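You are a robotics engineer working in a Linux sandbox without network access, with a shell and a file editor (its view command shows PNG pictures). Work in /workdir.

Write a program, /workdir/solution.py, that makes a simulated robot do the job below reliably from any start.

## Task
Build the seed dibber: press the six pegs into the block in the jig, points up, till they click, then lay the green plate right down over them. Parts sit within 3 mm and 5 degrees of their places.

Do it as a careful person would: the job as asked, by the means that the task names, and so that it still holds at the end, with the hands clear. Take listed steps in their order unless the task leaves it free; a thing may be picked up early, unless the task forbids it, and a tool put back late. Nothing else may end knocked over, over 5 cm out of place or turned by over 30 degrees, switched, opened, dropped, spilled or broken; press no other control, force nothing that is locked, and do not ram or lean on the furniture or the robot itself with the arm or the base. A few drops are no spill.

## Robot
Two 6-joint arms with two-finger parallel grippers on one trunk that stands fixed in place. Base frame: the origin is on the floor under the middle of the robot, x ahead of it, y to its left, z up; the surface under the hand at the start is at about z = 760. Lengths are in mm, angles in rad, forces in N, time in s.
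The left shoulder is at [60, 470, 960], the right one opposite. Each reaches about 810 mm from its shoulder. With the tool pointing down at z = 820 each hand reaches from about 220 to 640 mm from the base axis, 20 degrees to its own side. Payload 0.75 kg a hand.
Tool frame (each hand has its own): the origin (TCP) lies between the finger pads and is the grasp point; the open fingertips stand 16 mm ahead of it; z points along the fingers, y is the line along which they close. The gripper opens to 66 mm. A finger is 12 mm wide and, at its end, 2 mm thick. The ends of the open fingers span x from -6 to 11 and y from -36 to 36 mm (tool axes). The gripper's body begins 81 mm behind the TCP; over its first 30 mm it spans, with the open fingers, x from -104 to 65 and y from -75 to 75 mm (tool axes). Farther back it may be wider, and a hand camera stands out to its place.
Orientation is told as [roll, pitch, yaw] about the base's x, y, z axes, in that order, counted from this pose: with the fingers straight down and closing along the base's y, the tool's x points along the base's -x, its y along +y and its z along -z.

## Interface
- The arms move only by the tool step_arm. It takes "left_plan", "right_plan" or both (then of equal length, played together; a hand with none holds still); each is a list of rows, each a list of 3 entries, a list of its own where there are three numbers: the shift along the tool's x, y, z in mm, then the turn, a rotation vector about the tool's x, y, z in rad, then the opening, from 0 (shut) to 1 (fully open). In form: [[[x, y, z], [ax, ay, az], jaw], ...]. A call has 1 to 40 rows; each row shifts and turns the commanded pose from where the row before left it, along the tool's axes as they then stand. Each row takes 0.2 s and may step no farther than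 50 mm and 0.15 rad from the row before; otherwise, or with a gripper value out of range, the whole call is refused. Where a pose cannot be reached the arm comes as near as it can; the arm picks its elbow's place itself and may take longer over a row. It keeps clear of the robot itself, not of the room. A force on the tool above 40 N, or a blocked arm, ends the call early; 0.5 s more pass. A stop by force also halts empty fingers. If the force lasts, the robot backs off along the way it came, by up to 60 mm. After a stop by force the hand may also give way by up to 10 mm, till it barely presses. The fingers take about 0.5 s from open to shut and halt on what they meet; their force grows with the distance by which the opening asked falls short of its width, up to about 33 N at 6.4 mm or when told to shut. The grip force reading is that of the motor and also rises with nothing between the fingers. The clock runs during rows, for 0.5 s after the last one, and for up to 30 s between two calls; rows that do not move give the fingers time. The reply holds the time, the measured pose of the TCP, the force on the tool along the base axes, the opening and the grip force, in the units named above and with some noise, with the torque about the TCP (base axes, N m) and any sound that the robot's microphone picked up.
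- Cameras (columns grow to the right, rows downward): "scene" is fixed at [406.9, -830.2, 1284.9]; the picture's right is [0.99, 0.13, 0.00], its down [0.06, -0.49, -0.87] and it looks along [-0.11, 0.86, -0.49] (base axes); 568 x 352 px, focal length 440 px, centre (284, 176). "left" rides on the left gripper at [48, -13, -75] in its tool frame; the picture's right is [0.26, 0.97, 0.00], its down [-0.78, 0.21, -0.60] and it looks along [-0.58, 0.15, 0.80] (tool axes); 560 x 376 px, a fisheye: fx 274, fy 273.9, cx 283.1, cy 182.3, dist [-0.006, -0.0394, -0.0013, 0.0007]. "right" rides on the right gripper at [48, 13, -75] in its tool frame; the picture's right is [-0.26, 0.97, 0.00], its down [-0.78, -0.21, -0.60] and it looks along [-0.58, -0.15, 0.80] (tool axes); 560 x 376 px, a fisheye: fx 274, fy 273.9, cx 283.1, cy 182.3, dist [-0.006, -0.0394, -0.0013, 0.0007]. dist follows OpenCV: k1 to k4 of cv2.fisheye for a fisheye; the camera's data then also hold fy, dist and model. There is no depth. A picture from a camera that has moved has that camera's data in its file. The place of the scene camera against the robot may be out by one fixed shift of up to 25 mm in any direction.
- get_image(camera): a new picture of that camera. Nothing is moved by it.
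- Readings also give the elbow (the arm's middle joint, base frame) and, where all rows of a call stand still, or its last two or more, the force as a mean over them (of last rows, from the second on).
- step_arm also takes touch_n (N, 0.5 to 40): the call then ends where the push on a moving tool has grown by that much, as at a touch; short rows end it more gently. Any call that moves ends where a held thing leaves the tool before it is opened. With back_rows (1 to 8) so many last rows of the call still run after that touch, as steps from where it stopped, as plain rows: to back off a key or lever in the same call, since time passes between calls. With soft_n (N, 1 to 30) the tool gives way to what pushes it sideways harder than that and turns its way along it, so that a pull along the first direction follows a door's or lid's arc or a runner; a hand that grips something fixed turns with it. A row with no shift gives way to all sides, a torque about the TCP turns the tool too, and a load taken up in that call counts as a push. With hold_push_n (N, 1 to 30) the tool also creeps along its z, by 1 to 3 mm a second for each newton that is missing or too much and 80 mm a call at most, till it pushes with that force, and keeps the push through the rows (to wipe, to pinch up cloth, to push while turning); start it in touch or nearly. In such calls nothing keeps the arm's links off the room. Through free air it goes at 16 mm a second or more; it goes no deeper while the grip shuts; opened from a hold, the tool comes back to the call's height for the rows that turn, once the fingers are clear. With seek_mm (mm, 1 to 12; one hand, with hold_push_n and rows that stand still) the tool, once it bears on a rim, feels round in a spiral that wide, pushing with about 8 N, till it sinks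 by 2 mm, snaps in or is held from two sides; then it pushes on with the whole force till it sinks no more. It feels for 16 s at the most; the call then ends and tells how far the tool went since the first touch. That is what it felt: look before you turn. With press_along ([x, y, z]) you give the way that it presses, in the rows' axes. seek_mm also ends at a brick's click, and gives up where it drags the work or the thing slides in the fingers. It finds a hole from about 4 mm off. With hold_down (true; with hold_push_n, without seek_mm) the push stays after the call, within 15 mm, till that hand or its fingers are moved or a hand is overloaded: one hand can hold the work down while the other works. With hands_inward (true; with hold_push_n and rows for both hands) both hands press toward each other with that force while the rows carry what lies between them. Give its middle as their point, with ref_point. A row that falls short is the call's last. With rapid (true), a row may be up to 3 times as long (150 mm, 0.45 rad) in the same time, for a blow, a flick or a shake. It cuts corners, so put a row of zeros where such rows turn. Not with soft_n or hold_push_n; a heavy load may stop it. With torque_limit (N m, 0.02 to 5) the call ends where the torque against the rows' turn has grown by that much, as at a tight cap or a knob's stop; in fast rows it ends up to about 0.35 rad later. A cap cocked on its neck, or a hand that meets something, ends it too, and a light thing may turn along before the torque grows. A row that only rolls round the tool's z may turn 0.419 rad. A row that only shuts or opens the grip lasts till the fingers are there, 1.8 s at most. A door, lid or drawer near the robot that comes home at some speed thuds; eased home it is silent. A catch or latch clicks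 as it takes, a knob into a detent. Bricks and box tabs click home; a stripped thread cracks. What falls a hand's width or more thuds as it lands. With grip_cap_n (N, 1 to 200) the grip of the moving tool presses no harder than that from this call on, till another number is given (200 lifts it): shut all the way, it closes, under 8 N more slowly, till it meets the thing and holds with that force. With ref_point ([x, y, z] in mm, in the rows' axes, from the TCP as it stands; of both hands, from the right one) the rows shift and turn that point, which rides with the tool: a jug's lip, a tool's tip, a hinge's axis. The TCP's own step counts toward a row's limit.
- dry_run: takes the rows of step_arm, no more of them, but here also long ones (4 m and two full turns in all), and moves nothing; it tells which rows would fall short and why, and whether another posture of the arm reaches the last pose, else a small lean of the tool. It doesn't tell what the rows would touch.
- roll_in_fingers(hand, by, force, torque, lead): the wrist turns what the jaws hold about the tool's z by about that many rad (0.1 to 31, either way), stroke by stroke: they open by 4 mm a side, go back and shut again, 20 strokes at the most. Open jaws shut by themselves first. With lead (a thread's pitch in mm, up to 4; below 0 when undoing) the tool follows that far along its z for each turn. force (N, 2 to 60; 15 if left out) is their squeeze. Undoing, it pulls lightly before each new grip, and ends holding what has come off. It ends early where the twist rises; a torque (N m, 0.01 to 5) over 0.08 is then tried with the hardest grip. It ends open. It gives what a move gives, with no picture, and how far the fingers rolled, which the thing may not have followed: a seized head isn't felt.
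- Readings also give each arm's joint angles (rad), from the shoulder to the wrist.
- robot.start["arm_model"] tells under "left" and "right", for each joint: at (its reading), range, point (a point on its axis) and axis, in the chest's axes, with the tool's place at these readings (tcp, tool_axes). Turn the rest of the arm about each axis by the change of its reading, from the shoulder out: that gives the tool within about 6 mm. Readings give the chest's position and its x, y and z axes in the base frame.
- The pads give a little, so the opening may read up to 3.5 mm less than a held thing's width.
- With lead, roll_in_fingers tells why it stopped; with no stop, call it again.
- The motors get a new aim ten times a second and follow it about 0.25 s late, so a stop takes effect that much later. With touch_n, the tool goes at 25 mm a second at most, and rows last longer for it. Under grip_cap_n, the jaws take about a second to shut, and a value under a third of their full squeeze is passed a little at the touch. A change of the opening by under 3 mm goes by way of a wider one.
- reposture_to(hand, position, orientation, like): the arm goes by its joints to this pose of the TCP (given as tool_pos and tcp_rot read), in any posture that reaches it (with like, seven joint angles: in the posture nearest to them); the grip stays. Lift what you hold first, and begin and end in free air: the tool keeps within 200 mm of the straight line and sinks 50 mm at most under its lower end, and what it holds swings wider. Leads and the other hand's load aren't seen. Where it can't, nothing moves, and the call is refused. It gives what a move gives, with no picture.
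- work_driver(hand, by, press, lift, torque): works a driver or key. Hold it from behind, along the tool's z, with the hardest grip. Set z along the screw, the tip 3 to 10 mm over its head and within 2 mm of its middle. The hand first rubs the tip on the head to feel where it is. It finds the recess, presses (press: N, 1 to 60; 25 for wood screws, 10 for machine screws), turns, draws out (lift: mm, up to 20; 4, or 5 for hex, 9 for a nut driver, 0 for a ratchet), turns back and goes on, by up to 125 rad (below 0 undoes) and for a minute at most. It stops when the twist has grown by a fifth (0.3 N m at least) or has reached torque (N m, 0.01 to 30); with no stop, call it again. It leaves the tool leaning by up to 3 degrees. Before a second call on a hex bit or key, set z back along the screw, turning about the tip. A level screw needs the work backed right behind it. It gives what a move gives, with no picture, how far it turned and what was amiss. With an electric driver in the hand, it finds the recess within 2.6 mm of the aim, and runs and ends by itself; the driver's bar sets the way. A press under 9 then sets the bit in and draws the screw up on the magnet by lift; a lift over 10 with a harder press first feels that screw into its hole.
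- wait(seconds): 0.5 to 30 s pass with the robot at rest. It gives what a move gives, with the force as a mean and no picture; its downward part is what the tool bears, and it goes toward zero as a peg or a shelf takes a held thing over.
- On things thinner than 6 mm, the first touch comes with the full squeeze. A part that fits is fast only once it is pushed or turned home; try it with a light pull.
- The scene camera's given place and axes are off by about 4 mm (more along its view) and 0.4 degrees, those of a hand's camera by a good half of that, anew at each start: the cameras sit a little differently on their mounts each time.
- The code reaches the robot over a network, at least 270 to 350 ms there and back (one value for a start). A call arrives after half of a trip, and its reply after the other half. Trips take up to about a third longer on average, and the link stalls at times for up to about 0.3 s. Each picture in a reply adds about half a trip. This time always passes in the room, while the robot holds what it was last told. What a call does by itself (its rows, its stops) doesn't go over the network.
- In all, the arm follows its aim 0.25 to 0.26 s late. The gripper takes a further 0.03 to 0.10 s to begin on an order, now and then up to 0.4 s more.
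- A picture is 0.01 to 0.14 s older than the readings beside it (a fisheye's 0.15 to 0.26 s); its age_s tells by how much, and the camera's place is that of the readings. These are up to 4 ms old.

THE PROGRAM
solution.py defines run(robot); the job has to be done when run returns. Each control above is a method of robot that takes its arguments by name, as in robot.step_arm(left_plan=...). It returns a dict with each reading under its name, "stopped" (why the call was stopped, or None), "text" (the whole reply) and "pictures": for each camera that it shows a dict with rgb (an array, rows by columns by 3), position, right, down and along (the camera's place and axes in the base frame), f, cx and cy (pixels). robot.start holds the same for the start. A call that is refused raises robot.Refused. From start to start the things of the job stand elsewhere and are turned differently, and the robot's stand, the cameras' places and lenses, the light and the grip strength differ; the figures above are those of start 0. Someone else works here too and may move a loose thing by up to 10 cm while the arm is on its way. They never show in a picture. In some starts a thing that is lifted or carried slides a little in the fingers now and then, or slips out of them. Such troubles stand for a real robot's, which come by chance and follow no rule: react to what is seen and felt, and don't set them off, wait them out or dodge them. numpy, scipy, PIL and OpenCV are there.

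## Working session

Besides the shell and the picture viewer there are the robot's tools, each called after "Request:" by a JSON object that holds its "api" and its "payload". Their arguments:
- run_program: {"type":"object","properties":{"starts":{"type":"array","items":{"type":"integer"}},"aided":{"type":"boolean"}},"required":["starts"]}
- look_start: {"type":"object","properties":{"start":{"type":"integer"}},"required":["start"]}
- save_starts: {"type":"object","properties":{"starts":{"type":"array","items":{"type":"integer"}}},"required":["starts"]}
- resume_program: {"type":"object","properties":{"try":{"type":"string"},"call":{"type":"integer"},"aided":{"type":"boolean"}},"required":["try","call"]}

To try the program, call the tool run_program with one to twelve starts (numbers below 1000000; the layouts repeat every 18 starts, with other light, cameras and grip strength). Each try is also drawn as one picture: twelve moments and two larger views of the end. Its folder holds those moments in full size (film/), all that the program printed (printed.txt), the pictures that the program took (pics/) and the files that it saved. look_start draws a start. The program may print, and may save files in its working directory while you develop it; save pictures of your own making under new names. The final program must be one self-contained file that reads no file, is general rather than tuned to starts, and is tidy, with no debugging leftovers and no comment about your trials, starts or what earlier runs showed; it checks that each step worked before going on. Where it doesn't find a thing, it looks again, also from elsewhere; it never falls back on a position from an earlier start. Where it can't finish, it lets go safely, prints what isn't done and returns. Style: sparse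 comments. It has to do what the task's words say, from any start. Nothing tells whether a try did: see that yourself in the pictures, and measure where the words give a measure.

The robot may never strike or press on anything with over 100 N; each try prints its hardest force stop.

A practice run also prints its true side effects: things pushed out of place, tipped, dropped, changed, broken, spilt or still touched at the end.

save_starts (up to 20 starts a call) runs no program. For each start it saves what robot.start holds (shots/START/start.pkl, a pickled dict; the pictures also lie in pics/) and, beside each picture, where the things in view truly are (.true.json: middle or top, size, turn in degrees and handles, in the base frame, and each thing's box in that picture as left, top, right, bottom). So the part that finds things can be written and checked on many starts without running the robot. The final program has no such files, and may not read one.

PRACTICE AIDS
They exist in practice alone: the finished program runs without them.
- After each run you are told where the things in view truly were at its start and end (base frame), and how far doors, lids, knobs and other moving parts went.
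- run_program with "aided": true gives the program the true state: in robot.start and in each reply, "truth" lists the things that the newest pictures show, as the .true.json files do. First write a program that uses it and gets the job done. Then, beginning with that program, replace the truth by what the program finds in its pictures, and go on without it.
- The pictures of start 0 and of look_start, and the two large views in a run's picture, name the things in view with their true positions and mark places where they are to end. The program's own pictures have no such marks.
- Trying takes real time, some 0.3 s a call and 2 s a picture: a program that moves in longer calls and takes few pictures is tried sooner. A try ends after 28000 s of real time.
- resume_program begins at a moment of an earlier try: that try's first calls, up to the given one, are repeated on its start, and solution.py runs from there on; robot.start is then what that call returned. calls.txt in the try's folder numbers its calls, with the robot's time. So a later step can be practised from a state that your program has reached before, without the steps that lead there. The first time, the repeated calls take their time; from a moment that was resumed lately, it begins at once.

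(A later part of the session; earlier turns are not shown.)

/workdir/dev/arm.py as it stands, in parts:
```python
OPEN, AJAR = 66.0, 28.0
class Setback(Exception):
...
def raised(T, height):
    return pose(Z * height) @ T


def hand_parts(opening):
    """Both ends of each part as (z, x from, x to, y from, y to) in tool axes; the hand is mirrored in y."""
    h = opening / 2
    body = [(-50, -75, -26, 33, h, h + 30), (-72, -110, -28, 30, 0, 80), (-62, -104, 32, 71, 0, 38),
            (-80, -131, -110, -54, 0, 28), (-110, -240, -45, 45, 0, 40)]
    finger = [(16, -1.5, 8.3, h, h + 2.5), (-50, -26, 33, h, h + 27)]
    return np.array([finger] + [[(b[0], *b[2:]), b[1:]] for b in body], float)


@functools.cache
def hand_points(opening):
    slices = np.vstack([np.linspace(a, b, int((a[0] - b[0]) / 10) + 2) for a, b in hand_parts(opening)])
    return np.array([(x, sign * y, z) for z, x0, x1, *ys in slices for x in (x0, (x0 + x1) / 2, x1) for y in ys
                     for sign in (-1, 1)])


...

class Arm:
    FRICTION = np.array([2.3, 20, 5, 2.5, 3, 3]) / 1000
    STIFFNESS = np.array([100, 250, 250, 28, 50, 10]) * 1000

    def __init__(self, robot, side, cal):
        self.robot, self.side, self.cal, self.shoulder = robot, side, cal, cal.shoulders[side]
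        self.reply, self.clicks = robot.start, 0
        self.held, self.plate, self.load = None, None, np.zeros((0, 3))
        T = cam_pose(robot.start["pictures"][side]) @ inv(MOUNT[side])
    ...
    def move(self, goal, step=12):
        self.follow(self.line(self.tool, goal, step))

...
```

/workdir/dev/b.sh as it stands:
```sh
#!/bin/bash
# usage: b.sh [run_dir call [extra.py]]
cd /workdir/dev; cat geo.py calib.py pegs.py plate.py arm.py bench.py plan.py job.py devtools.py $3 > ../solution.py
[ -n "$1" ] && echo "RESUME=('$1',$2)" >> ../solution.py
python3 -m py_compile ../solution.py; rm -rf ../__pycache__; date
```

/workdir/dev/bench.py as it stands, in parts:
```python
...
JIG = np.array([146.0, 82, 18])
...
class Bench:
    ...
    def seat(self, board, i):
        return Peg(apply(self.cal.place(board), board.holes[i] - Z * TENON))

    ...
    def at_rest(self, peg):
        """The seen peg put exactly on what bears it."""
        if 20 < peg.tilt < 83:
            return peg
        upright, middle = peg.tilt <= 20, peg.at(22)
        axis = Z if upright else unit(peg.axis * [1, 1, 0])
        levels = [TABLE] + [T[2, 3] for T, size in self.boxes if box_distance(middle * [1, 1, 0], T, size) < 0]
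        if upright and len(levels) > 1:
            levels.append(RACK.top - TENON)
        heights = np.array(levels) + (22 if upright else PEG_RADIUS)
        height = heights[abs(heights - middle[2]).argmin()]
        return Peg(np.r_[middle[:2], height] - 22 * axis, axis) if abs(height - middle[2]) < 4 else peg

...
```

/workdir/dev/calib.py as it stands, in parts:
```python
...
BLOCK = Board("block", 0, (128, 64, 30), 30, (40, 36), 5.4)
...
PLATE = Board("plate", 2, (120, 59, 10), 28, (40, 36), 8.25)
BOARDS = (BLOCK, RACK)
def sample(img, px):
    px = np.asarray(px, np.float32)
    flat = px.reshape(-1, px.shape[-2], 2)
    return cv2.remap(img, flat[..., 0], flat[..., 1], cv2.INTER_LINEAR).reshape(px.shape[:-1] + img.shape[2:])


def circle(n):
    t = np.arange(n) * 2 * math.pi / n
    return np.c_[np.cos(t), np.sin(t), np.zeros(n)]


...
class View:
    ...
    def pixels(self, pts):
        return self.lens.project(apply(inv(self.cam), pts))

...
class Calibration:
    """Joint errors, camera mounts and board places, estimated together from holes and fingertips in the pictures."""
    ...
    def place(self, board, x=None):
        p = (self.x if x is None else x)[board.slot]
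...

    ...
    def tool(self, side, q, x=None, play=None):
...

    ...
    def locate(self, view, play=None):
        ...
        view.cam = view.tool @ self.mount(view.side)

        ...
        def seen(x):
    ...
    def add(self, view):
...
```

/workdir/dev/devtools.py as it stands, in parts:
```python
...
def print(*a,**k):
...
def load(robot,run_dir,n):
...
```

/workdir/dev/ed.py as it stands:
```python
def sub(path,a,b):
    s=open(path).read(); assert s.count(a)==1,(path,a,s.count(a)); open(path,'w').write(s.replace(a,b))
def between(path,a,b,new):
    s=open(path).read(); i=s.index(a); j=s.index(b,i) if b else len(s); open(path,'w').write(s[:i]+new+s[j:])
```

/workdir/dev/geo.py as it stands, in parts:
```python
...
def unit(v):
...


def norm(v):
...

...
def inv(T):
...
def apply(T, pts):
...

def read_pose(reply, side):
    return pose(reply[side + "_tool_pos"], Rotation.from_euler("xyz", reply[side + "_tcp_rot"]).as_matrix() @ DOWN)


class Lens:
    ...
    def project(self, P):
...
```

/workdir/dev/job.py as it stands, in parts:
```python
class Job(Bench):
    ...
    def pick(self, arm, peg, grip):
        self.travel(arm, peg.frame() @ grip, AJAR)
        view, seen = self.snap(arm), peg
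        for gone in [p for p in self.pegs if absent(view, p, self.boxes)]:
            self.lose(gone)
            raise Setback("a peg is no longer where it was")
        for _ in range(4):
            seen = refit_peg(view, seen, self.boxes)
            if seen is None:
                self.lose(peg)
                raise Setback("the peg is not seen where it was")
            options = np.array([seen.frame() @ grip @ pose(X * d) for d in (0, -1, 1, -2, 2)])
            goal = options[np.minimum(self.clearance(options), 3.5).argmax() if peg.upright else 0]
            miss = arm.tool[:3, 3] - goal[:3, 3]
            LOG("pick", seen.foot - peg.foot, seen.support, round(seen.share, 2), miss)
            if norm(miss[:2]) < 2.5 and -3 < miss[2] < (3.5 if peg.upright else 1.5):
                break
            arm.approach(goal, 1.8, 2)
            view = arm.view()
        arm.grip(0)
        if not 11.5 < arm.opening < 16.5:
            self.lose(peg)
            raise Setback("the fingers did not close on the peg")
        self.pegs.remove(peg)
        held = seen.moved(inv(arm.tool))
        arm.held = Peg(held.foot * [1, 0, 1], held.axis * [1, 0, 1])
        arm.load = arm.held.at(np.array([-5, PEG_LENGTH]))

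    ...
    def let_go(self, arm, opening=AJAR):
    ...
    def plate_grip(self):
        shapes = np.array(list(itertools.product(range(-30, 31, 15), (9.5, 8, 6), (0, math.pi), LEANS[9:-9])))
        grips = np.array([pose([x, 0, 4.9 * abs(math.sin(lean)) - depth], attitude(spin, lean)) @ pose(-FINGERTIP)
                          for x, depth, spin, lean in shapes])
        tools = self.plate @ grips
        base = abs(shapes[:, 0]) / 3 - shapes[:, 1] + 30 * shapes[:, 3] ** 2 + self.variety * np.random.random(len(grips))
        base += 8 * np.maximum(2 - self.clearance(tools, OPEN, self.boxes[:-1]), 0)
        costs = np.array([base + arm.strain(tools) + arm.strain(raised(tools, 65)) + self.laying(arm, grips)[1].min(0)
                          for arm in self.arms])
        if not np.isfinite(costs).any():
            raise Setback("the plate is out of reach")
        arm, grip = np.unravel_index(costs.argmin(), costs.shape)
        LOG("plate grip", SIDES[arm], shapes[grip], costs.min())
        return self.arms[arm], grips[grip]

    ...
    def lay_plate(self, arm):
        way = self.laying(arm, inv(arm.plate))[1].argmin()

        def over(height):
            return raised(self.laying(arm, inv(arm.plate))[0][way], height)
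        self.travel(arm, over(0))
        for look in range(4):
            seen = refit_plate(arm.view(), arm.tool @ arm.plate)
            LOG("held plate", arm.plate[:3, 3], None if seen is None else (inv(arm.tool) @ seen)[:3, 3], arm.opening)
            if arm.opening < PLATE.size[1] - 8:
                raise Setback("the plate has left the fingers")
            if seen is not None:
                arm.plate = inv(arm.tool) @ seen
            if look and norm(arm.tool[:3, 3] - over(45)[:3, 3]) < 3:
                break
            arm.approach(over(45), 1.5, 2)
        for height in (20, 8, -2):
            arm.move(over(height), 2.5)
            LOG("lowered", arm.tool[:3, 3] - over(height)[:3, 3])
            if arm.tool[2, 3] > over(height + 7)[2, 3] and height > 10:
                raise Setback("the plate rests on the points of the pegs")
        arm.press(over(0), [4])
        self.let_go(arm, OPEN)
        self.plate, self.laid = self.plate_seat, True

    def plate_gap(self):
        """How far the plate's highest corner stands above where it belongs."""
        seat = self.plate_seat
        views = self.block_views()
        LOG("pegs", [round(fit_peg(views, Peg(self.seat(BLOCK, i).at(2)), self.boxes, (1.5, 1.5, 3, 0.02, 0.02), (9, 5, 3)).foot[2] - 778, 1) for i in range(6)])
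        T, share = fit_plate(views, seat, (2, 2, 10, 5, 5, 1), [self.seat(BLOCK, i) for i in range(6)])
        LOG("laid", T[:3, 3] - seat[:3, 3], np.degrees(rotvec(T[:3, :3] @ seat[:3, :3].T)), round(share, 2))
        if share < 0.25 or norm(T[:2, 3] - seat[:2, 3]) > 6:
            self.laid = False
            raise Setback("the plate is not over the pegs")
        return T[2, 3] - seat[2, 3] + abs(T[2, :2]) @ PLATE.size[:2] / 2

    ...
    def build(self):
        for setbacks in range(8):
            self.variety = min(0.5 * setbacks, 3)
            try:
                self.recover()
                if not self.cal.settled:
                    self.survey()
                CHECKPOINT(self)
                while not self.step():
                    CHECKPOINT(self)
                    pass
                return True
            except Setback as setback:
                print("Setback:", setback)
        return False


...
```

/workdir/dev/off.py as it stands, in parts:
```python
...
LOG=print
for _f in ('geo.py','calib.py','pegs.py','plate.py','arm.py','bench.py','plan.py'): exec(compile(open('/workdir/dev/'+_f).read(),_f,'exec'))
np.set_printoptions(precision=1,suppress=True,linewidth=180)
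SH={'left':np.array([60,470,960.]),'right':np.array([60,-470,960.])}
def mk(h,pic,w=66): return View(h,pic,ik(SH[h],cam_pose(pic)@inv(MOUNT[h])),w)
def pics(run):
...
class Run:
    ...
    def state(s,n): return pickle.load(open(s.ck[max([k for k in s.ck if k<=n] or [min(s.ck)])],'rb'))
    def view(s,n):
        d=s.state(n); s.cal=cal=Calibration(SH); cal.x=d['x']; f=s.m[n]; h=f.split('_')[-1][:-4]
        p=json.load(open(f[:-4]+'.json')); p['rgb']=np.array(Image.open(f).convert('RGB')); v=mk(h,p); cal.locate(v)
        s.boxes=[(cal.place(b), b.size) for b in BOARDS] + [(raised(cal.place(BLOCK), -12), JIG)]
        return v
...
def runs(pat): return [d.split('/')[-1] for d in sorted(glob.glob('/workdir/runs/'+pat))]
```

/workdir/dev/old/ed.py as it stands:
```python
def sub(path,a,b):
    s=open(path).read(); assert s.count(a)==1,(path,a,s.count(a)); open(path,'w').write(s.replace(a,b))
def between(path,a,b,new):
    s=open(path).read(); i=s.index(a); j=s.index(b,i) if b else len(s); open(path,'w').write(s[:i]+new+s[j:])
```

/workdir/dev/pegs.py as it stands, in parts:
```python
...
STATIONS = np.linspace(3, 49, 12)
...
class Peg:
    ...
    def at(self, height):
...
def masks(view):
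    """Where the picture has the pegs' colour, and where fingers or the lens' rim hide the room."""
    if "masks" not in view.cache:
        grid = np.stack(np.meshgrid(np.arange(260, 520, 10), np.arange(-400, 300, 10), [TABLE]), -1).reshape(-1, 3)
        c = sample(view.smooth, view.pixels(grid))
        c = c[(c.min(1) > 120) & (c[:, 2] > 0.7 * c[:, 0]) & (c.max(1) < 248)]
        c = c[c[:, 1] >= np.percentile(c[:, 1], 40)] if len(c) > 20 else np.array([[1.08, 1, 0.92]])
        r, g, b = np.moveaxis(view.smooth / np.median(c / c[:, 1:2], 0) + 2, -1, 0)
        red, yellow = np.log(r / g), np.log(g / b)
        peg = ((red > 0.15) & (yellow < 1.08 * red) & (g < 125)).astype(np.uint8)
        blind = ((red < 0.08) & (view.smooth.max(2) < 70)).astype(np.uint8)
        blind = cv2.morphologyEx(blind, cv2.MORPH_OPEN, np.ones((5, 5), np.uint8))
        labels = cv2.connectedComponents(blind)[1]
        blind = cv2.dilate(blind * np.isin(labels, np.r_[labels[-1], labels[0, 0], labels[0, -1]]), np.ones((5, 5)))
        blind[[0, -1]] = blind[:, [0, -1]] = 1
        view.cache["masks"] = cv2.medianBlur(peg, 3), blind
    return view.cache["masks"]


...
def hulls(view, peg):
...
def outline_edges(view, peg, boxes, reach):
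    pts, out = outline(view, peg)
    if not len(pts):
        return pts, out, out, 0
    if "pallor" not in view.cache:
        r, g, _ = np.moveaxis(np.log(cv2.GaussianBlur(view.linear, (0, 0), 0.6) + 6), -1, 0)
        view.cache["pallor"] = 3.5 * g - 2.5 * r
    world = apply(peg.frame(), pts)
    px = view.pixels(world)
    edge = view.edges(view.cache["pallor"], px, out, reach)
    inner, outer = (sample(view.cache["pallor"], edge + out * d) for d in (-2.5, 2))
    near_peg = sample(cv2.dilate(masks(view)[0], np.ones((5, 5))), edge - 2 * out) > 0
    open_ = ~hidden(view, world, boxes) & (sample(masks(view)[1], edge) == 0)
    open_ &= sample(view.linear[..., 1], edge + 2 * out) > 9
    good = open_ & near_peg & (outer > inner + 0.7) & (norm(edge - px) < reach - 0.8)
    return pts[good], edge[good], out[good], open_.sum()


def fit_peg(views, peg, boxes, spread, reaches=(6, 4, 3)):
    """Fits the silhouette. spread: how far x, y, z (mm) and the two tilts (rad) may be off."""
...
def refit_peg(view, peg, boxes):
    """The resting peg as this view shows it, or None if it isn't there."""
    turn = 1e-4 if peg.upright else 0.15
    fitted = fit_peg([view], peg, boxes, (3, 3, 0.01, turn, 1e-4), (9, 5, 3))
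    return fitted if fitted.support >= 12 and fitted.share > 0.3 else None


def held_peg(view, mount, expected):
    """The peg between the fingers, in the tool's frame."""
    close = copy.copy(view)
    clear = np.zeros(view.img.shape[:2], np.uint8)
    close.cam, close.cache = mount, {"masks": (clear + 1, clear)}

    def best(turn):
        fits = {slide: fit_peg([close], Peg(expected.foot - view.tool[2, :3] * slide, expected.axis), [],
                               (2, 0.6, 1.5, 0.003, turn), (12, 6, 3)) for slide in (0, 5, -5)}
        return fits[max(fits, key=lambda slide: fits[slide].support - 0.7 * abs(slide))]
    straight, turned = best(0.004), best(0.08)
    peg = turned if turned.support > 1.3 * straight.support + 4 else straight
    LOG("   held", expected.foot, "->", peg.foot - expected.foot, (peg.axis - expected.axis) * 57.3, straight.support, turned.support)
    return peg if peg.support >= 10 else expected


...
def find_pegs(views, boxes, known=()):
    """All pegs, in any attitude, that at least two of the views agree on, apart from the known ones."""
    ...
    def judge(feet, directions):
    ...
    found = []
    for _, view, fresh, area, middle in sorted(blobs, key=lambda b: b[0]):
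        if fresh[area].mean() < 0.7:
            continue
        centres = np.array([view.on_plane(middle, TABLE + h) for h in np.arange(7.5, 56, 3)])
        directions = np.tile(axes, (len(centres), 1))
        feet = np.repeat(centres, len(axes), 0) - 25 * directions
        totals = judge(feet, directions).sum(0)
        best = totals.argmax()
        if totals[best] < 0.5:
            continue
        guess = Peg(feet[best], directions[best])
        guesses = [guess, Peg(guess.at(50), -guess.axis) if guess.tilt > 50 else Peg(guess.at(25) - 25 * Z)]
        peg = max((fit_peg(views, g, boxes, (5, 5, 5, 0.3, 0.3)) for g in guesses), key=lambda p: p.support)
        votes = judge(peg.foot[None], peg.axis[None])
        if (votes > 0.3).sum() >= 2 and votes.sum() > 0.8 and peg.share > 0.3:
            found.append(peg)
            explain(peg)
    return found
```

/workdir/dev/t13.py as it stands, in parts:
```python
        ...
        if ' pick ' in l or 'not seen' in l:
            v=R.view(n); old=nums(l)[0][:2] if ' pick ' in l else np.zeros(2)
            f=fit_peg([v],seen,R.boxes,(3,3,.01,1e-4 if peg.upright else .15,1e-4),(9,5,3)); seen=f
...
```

View /workdir/pics/m1.png

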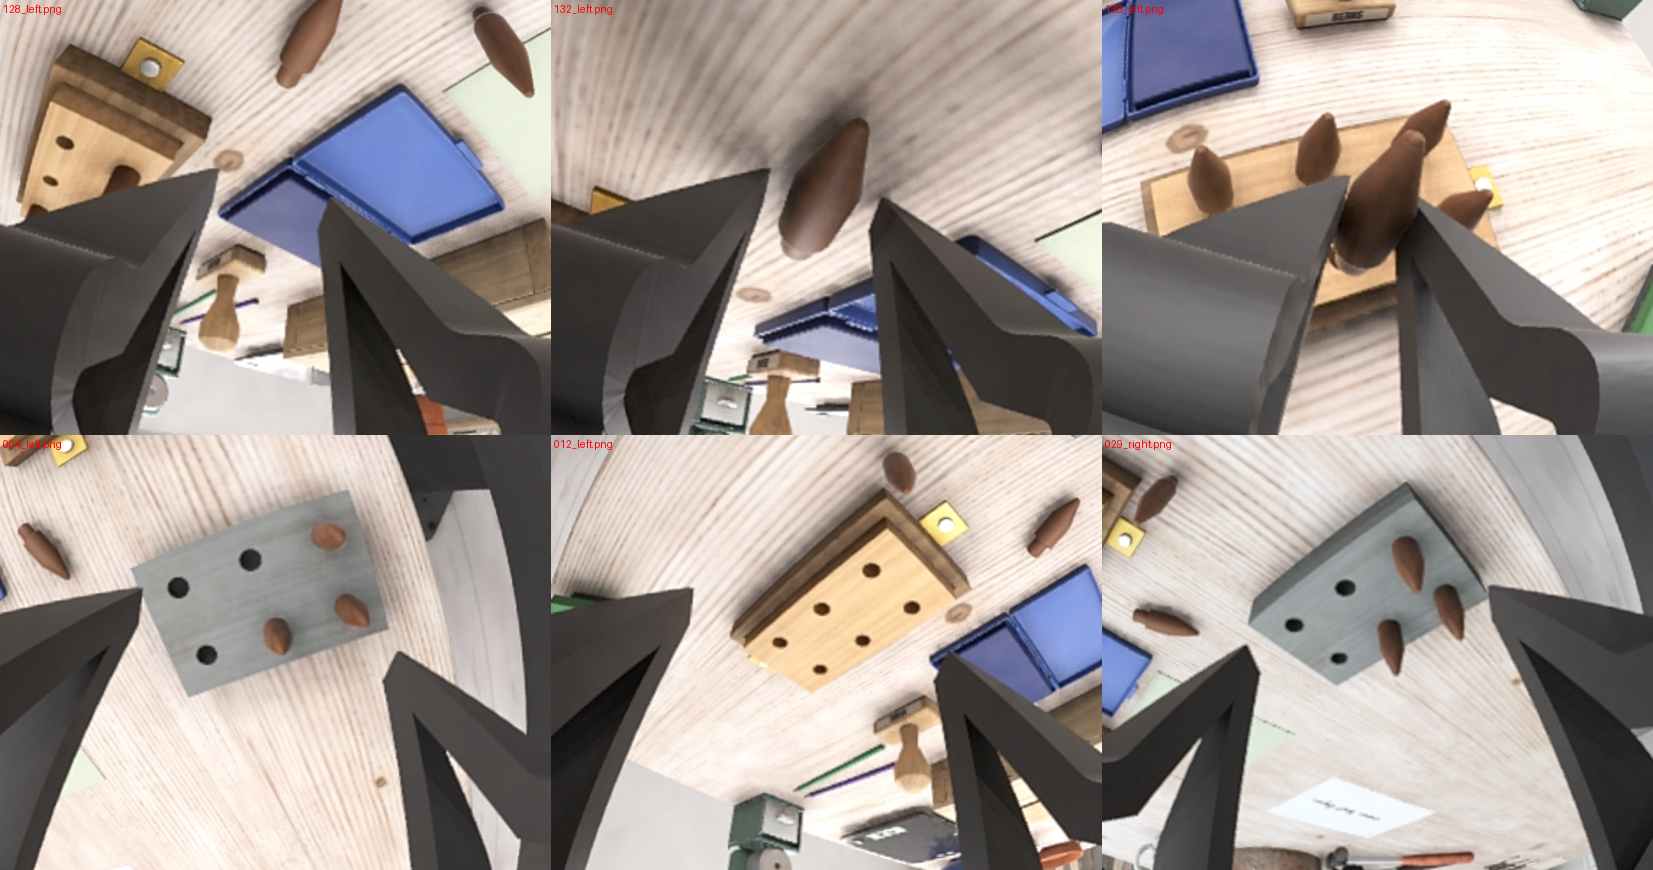

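```bash
cd /workdir/dev; python3 - <<'EOF'
exec(open('ed.py').read())
between('pegs.py','        blind = ((red < 0.08)','        blind[[0, -1]]','''        blind = (norm(np.indices(peg.shape).T[..., ::-1].swapaxes(0, 1) - view.lens.c) > 250).astype(np.uint8)
        for sign, (a, b) in itertools.product((-1, 1), itertools.pairwise(slices(hand_parts(view.opening)[0]))):
            corners = [(x, sign * y, z) for z, *span in (a, b) for x in span[:2] for y in span[2:]]
            px = view.lens.project(apply(inv(view.cam) @ view.tool, corners))
            cv2.fillConvexPoly(blind, cv2.convexHull(px.astype(np.int32)), 1)
        blind = cv2.dilate(blind, np.ones((5, 5))) & (red < 0.1) & (view.smooth.max(2) < 110)
        blind = cv2.dilate(cv2.medianBlur(blind, 5), np.ones((5, 5)))
''')
s=open('arm.py').read(); i=s.index('def hand_parts'); j=s.index('class Arm:'); hand=s[i:j]
open('arm.py','w').write(s[:i]+s[j:])
hand=hand.replace('''@functools.cache
def hand_points(opening):
    slices = np.vstack([np.linspace(a, b, int((a[0] - b[0]) / 10) + 2) for a, b in hand_parts(opening)])
    return np.array([(x, sign * y, z) for z, x0, x1, *ys in slices for x in (x0, (x0 + x1) / 2, x1) for y in ys
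                     for sign in (-1, 1)])
''','''def slices(part):
    return np.linspace(*part, int((part[0, 0] - part[1, 0]) / 10) + 2)


@functools.cache
def hand_points(opening):
    return np.array([(x, sign * y, z) for part in hand_parts(opening) for z, x0, x1, *ys in slices(part)
                     for x in (x0, (x0 + x1) / 2, x1) for y in ys for sign in (-1, 1)])
''')
sub('geo.py','def read_pose(',hand+'def read_pose(')
sub('bench.py','        if 20 < peg.tilt < 83:','        if 20 < peg.tilt < 70:')
s=open('off.py').read()
s=s.replace("def view(s,n):","def view(s,n,w=66):").replace("v=mk(h,p); cal.locate(v)\n        s.boxes","v=mk(h,p,w); cal.locate(v)\n        s.boxes")
open('off.py','w').write(s)
s=open('t13.py').read().replace("v=R.view(n); old","v=R.view(n,28); old"); open('t13.py','w').write(s)
EOF
cat > t14.py <<'EOF'
exec(open('off.py').read())
cal=Calibration(SH)
for n,h,p in pics('017_start6')[:14]: cal.add(mk(h,p))
boxes=[(cal.place(b),b.size) for b in cal.known]
P=find_pegs(cal.pending,boxes); print([(p.foot,round(p.tilt),p.support) for p in P])
g=[p for p in P if p.tilt>50][0]; a=unit(g.axis*[1,1,0]); g=Peg(np.r_[g.at(22)[:2],767.5]-22*a,a)
for v in cal.pending:
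    f=fit_peg([v],g,boxes,(5,5,.01,.15,1e-4),(9,5,3)); print(v.side,f.at(26),f.axis*57.3,f.support,round(f.share,2))
R=Run('017_start14'); T=[]
for n in (49,87,107):
    v=R.view(n,28); a,b=masks(v); im=v.img.copy(); im[b>0]=im[b>0]*.5+[0,0,120]; im[a>0,0]=255; T.append(im)
for v in cal.pending[2:12:4]:
    a,b=masks(v); im=v.img.copy(); im[b>0]=im[b>0]*.5+[0,0,120]; im[a>0,0]=255; T.append(im)
Image.fromarray(np.vstack([np.hstack(T[:3]),np.hstack(T[3:])]).astype(np.uint8)).save('../pics/m1.png')
EOF
export OMP_NUM_THREADS=1; python3 --version; python3 t14.py; python3 t13.py 017_start14
```

```text
Python 3.13.15
[(array([474. , -34.3, 752.3]), 54, 110), (array([363.4, -64.4, 759.9]), 0, 277), (array([298.7,  55.2, 773.3]), 0, 211), (array([343. ,  94.1, 773.3]), 0, 218), (array([301.2,  97. , 773.5]), 0, 203), (array([493.3,  45.5, 760. ]), 0, 304)]
right [454.9 -11.3 767.5] [-17.8  54.5   0. ] 31 0.91
left [459.  -23.4 767.5] [-34.2  46.    0. ] 14 0.47
left [458.2 -21.  767.5] [-25.   51.6   0. ] 22 0.41
left [457.6 -20.2 767.5] [-28.3  49.8  -0. ] 23 0.52
left [454.3 -18.7 767.5] [-33.9  46.2  -0. ] 6 0.46
left [459.2 -22.3 767.5] [-29.8  49.    0. ] 24 0.41
left [457.3 -20.4 767.5] [-44.   36.7   0. ] 0 0.0
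left [457.5 -19.5 767.5] [-25.4  51.4  -0. ] 23 0.43
right [458.6 -22.  767.5] [-32.3  47.3   0. ] 10 0.26
right [457.3 -20.4 767.5] [-44.   36.7   0. ] 0 0.0
right [452.8 -20.7 767.5] [-18.6  54.2   0. ] 21 0.95
right [456.8 -18.8 767.5] [-28.3  49.8   0. ] 10 0.19
right [458.3 -18.9 767.5] [-31.9  47.6   0. ] 8 0.27
right [458.4 -20.9 767.5] [-26.7  50.7  -0. ] 22 0.42
017_start14

   26 760: [ 0.  -0.2] 43/1.00(43) [-0.  -0.3] 48/0.83(48) | held [-0.9 -0.1  0. ] 0 33 old [-1.  -0.2  0.4] 
   44 774: [-0.1 -0.1] 28/0.80(21) [ 0.1 -0.9] 25/0.86(-) 
   54 760: [0.2 0. ] 48/0.96(47) [ 0.1 -0. ] 48/0.84(49) | held [-0.5 -0.2  0.3] 0 43 old [-0.5 -0.2  0.3] 
   72 774: [-0.1 -0.2] 32/0.84(29) [0.3 0.3] 26/0.90(-) 
   83 760: [-0.1 -0.4] 17/0.68(14) [-0.6  0.2] 10/0.91(-) 
   93 760: [ 0.1 -0.6] 15/0.71(-) 
   102 774: [-0.1 -0. ] 35/0.67(25) [ 0.  -0.6] 8/0.67(-) 
   112 774: [ 0.1 -0.1] 39/0.78(34) [ 0.2 -0.2] 30/0.86(20) | held [-0.9 -0.1  0.1] 0 32 old [-0.9 -0.2  0.2] 
   128 760: [-0.1  0.3] 15/0.56(-) 
   136 760: [-0.4 -2.2] 35/0.88(30) [-0.4 -1.8] 37/0.88(30) | held [ 0.2 -0.   0.1] 0 23 old [ 0.2 -0.1  0.2] 
   153 760: [ 0. -1.] 48/0.91(50) [ 0.  -0.9] 46/0.88(48) | held [-0.4 -0.2  1. ] 0 40 old [-0.5 -0.2  1. ] 
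   172 768: [-0.  -1.1] 76/1.00(77) [0.9 0.3] 79/0.96(78) | held [ 0.7  0.2 -0.8] 0 46 old [ 0.7  0.2 -0.9] 
```

View /workdir/pics/m1.png

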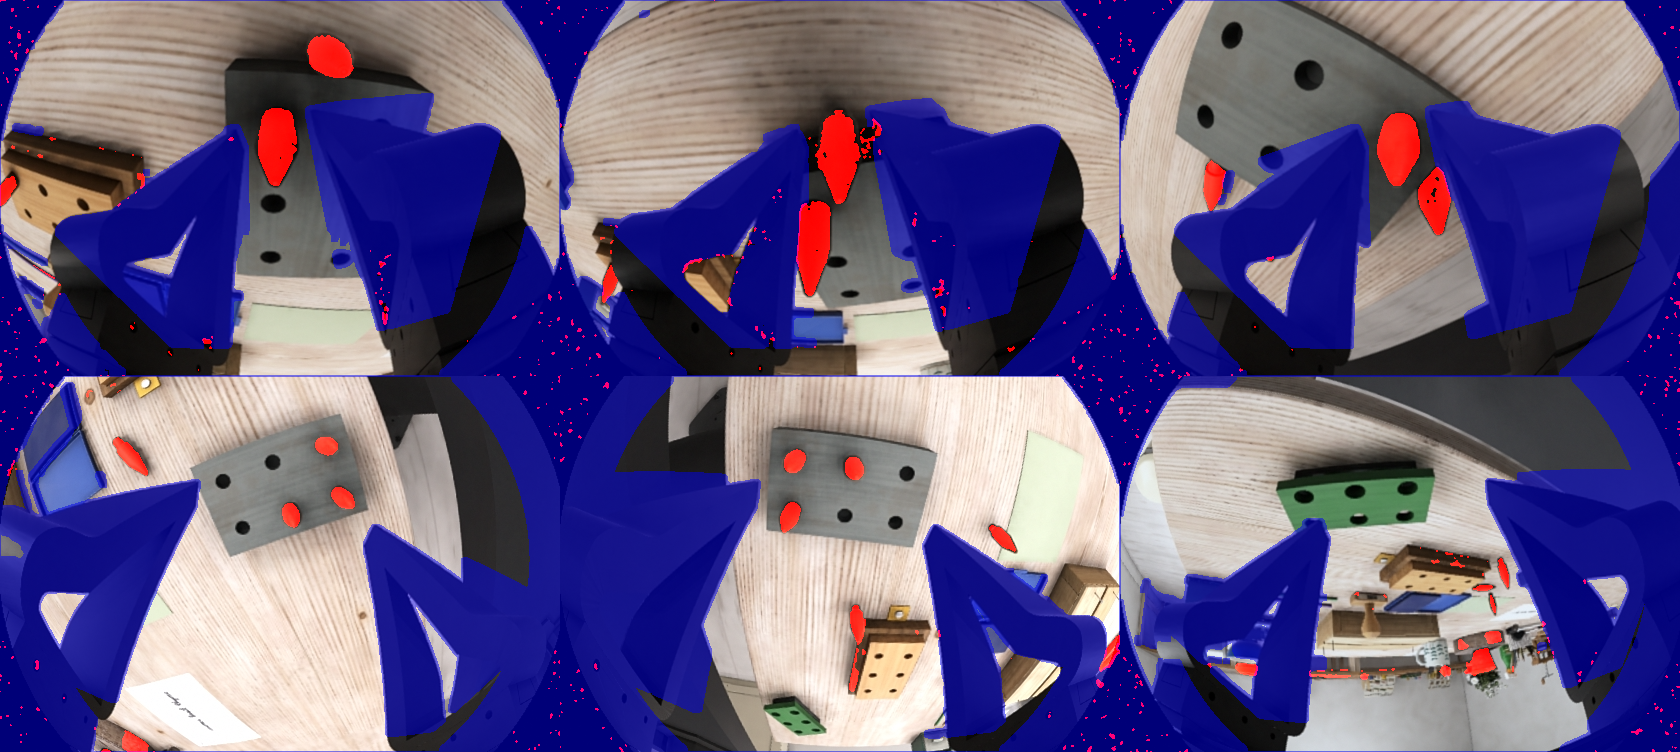

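```bash
cd /workdir/dev; python3 - <<'EOF'
exec(open('ed.py').read())
sub('pegs.py','''        blind = (norm(np.indices(peg.shape).T[..., ::-1].swapaxes(0, 1) - view.lens.c) > 250).astype(np.uint8)
''','''        blind = cv2.circle(np.ones_like(peg), (int(view.lens.c[0]), 100), 170, 0, -1)
''')
sub('pegs.py','(red < 0.1) & (view.smooth.max(2) < 110)','(abs(r - g) < 0.1 * g + 4) & (view.smooth.max(2) < 100)')
sub('pegs.py','(g < 125)).astype','(g < 125) & (r > 16)).astype')
sub('pegs.py','edge + 2 * out) > 9','edge + 2 * out) >= view.cache.get("darkest", 0)')
sub('pegs.py','{"masks": (clear + 1, clear)}','{"masks": (clear + 1, clear), "darkest": 10}')
between('pegs.py','        best = totals.argmax()','        votes = judge(peg.foot','''        if totals.max() < 0.5:
            continue
        kinds = (True, directions[:, 2] > 0.99, directions[:, 2] < 0.01)
        guesses = [Peg(feet[i], directions[i]) for i in {np.where(kind, totals, -99).argmax() for kind in kinds}]
        guesses += [Peg(g.at(50), -g.axis) for g in guesses if g.tilt > 50]
        peg = max((fit_peg(views, g, boxes, (5, 5, 5, 0.3, 0.3), (7, 5)) for g in guesses), key=lambda p: p.support)
        peg = max((fit_peg(views, Peg(peg.at(h), peg.axis), boxes, (5, 5, 5, 0.3, 0.3), (5, 3))
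                   for h in ((0,) if peg.share > 0.7 else (0, -6, 6))), key=lambda p: p.support)
''')
EOF
cat > t15.py <<'EOF'
exec(open('off.py').read())
LOG=lambda *a:0
for run in runs(sys.argv[1]):
    f='/tmp/sv_%s.pkl'%run
    if not os.path.exists(f):
        cal=Calibration(SH)
        for n,h,p in pics(run)[:14]: cal.add(mk(h,p))
        pickle.dump(([(v.tool,v.cam) for v in cal.pending],cal.x),open(f,'wb'))
    poses,x=pickle.load(open(f,'rb')); cal=Calibration(SH); cal.x=x; V=[]
    for (n,h,p),(a,b) in zip(pics(run)[:14],poses): v=mk(h,p); v.tool,v.cam=a,b; V.append(v)
    boxes=[(cal.place(b), b.size) for b in BOARDS] + [(raised(cal.place(BLOCK), -12), JIG)]
    t=time.time(); P=find_pegs(V,boxes); print(run,round(time.time()-t,1),' '.join('%.0f/%.0f:%d,%.2f'%(p.foot[2],p.tilt,p.support,p.share) for p in P))
EOF
export OMP_NUM_THREADS=1; python3 t15.py '01[57]*' & python3 t13.py 017_start14 > /tmp/o.txt; wait; cat /tmp/o.txt
```

```text
015_start1 8.8 760/0:353,0.87 760/0:246,0.89 760/0:234,0.91 760/0:391,0.92 767/90:359,0.88 774/0:258,0.87
015_start11 7.8 760/0:322,0.94 774/0:218,0.85 760/0:296,0.80 773/0:253,0.93 760/0:185,0.88 760/1:297,0.87
015_start4 6.5 760/0:343,0.96 760/0:262,0.99 760/0:324,0.97 760/1:307,0.83 760/0:371,0.97 760/0:287,0.87
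017_start0 11.7 760/0:360,0.88 760/0:228,0.98 774/1:180,0.83 773/0:202,0.90 760/0:289,0.97 760/0:206,0.94
017_start14 8.0 760/0:297,0.89 760/1:178,0.70 760/0:352,0.90 760/0:242,0.86 773/0:208,0.84 768/91:339,0.84
017_start2 6.2 760/1:190,0.98 760/0:246,0.87 760/0:253,0.98 774/0:247,0.86 773/0:269,0.88 760/0:228,0.87
017_start3 7.2 760/0:246,1.00 774/0:269,0.90 760/0:409,0.91 774/0:226,0.90 774/0:224,0.85 760/0:312,0.93
017_start5 9.0 760/0:198,0.98 760/0:350,0.94 760/0:294,0.98 767/91:405,0.80 760/1:361,0.93 774/0:232,0.93
017_start6 9.9 767/90:316,0.64 760/0:278,0.75 773/0:207,0.84 773/0:223,0.95 773/0:196,0.85 760/0:305,0.90
017_start14

   26 760: [ 0.  -0.2] 43/1.00(43) [-0.  -0.3] 48/0.76(48) | held [-0.9 -0.1  0. ] 0 33 old [-1.  -0.2  0.4] 
   44 774: [ 0.  -0.1] 39/0.78(21) [ 0.1 -0.9] 23/0.43(-) 
   54 760: [0.2 0. ] 48/0.96(47) [ 0.2 -0. ] 49/0.70(49) | held [-0.5 -0.2  0.3] 0 43 old [-0.5 -0.2  0.3] 
   72 774: [-0.  -0.2] 43/0.84(29) [0.3 0.3] 32/0.60(-) 
   83 760: [-0.1 -0.4] 17/0.37(14) [ 0.2 -0. ] 13/0.19(-) 
   93 760: [ 0.1 -0.6] 15/0.31(-) 
   102 774: [-0.1 -0. ] 35/0.67(25) [-0.  -0.3] 40/0.75(-) 
   112 774: [ 0.1 -0.1] 39/0.78(34) [ 0.2 -0.2] 30/0.57(20) | held [-0.9 -0.1  0.1] 0 32 old [-0.9 -0.2  0.2] 
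   128 760: [-0.1  0.3] 15/0.33(-) 
   136 760: [-0.4 -2.2] 35/0.83(30) [-0.4 -1.8] 37/0.77(30) | held [ 0.2 -0.   0.1] 0 23 old [ 0.2 -0.1  0.2] 
   153 760: [ 0. -1.] 48/0.89(50) [ 0.  -0.9] 44/0.85(48) | held [-0.4 -0.2  1. ] 0 40 old [-0.5 -0.2  1. ] 
   172 768: [-0.  -1.1] 76/1.00(77) [0.9 0.3] 87/0.97(78) | held [ 0.7  0.2 -0.7] 0 46 old [ 0.7  0.2 -0.9] 
```

```bash
cd /workdir/dev; sed -i 's/view.cache.get("darkest", 0)/view.cache.get("darkest", 4)/' pegs.py; cat >> off.py <<'EOF'
def overlay(v,f,boxes,half=45,z=5):
    pts,e,o,k=outline_edges(v,f,boxes,3); x0,y0=np.maximum((v.pixels(f.at(26))-half).astype(int),0)
    im=(255*(v.img/255)**.8); a,b=masks(v); im[b>0]=im[b>0]*.6+[0,0,80]
    im=np.pad(im,((0,2*half),(0,2*half),(0,0)))
    im=cv2.resize(im[y0:y0+2*half,x0:x0+2*half].astype(np.uint8),None,fx=z,fy=z,interpolation=cv2.INTER_CUBIC)
    for c in cv2.findContours(a,cv2.RETR_LIST,cv2.CHAIN_APPROX_NONE)[0]: cv2.polylines(im,[((c[:,0]-[x0,y0]+.5)*z).astype(np.int32)],True,(255,255,0),1)
    for _,px in hulls(v,f): cv2.polylines(im,[((px-[x0,y0]+.5)*z).astype(np.int32)],True,(0,255,255),1)
    for q in e: cv2.circle(im,tuple(((q-[x0,y0]+.5)*z).astype(int).tolist()),2,(255,0,0),-1)
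    return im
EOF
cat > t14.py <<'EOF'
exec(open('off.py').read())
R=Run('017_start14'); T=[]
for n,foot in ((85,[293.5,5.9,760]),(87,[293.5,5.9,760]),(96,[293.9,6.3,760]),(49,[325.1,-4.8,774])):
    v=R.view(n,28); f=fit_peg([v],Peg(foot),R.boxes,(3,3,.01,1e-4,1e-4),(9,5,3)); print(f.support,f.share); T.append(overlay(v,f,R.boxes,42))
Image.fromarray(np.hstack(T)).save('../pics/m1.png')
EOF
export OMP_NUM_THREADS=1; python3 t14.py
```

```text
17 0.5151515151515151
13 0.5
15 0.45454545454545453
23 0.6216216216216216
```

View /workdir/pics/m1.png

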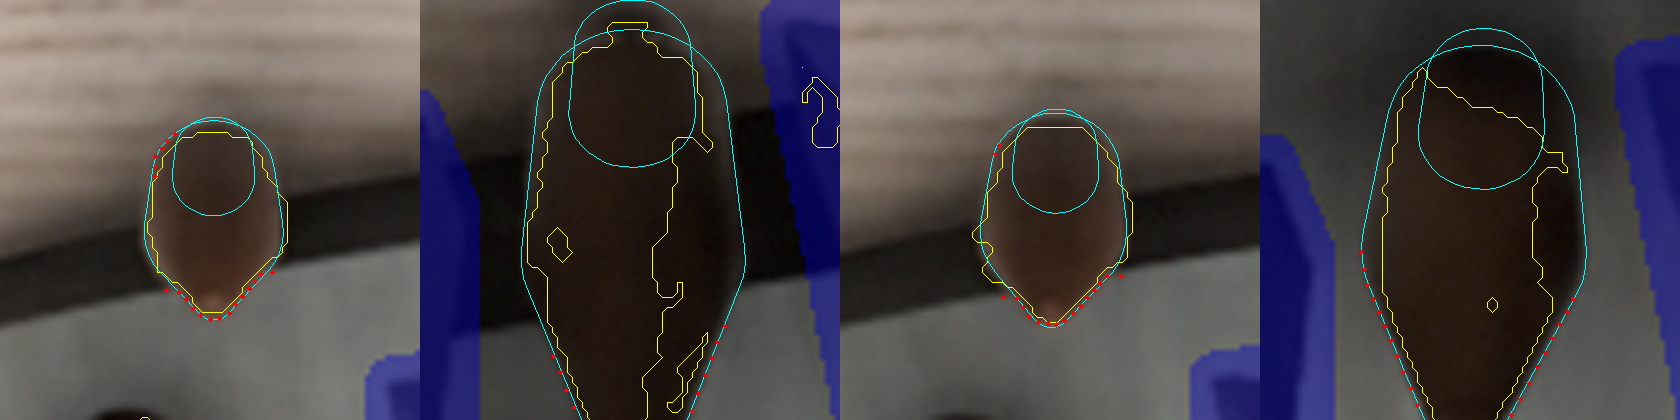

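```bash
cd /workdir/dev; python3 - <<'EOF'
exec(open('ed.py').read())
sub('pegs.py','(r > 16)','(r > 10)')
sub('pegs.py','(outer > inner + 0.7)','(outer > inner + 0.5)')
between('pegs.py','    return fitted if fitted.support >= 12','def held_peg(','''    if fitted.support >= 10 and fitted.share > 0.3:
        return fitted
    LOG("weak fit", fitted.support, fitted.share)
    return peg if sample(masks(view)[0], view.pixels(peg.at(STATIONS[4:11]))).mean() > 0.8 else None


''')
sub('job.py','LOG("pick", seen.foot - peg.foot, seen.support, round(seen.share, 2), miss)','LOG("pick", seen.foot - peg.foot, getattr(seen, "support", 0), round(getattr(seen, "share", 0), 2), miss)')
sub('job.py','(9.5, 8, 6)','(15, 12, 10, 8, 6)')
sub('job.py','abs(shapes[:, 0]) / 3 - shapes[:, 1] + 30','abs(shapes[:, 0]) / 3 + 60 / shapes[:, 1] + 30')
between('job.py','        for height in (20, 8, -2):','        self.let_go(arm, OPEN)','''        arm.move(over(20), 2.5)
        if arm.tool[2, 3] > over(28)[2, 3]:
            raise Setback("the plate rests on the points of the pegs")
        tips = apply(over(0), hand_points(PLATE.size[1]))[:, 2].min()
        arm.move(over(max(BLOCK.top - tips, -2)), 2)
        LOG("lowered", arm.tool[:3, 3] - over(0)[:3, 3], BLOCK.top - tips)
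''')
sub('job.py','LOG("pegs", [round(fit_peg(views, Peg(self.seat(BLOCK, i).at(2)), self.boxes, (1.5, 1.5, 3, 0.02, 0.02), (9, 5, 3)).foot[2] - 778, 1) for i in range(6)])\n        ','')
sub('job.py','for setbacks in range(8):','for setbacks in range(12):')
EOF
./b.sh
```

```text
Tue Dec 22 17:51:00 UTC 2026
```

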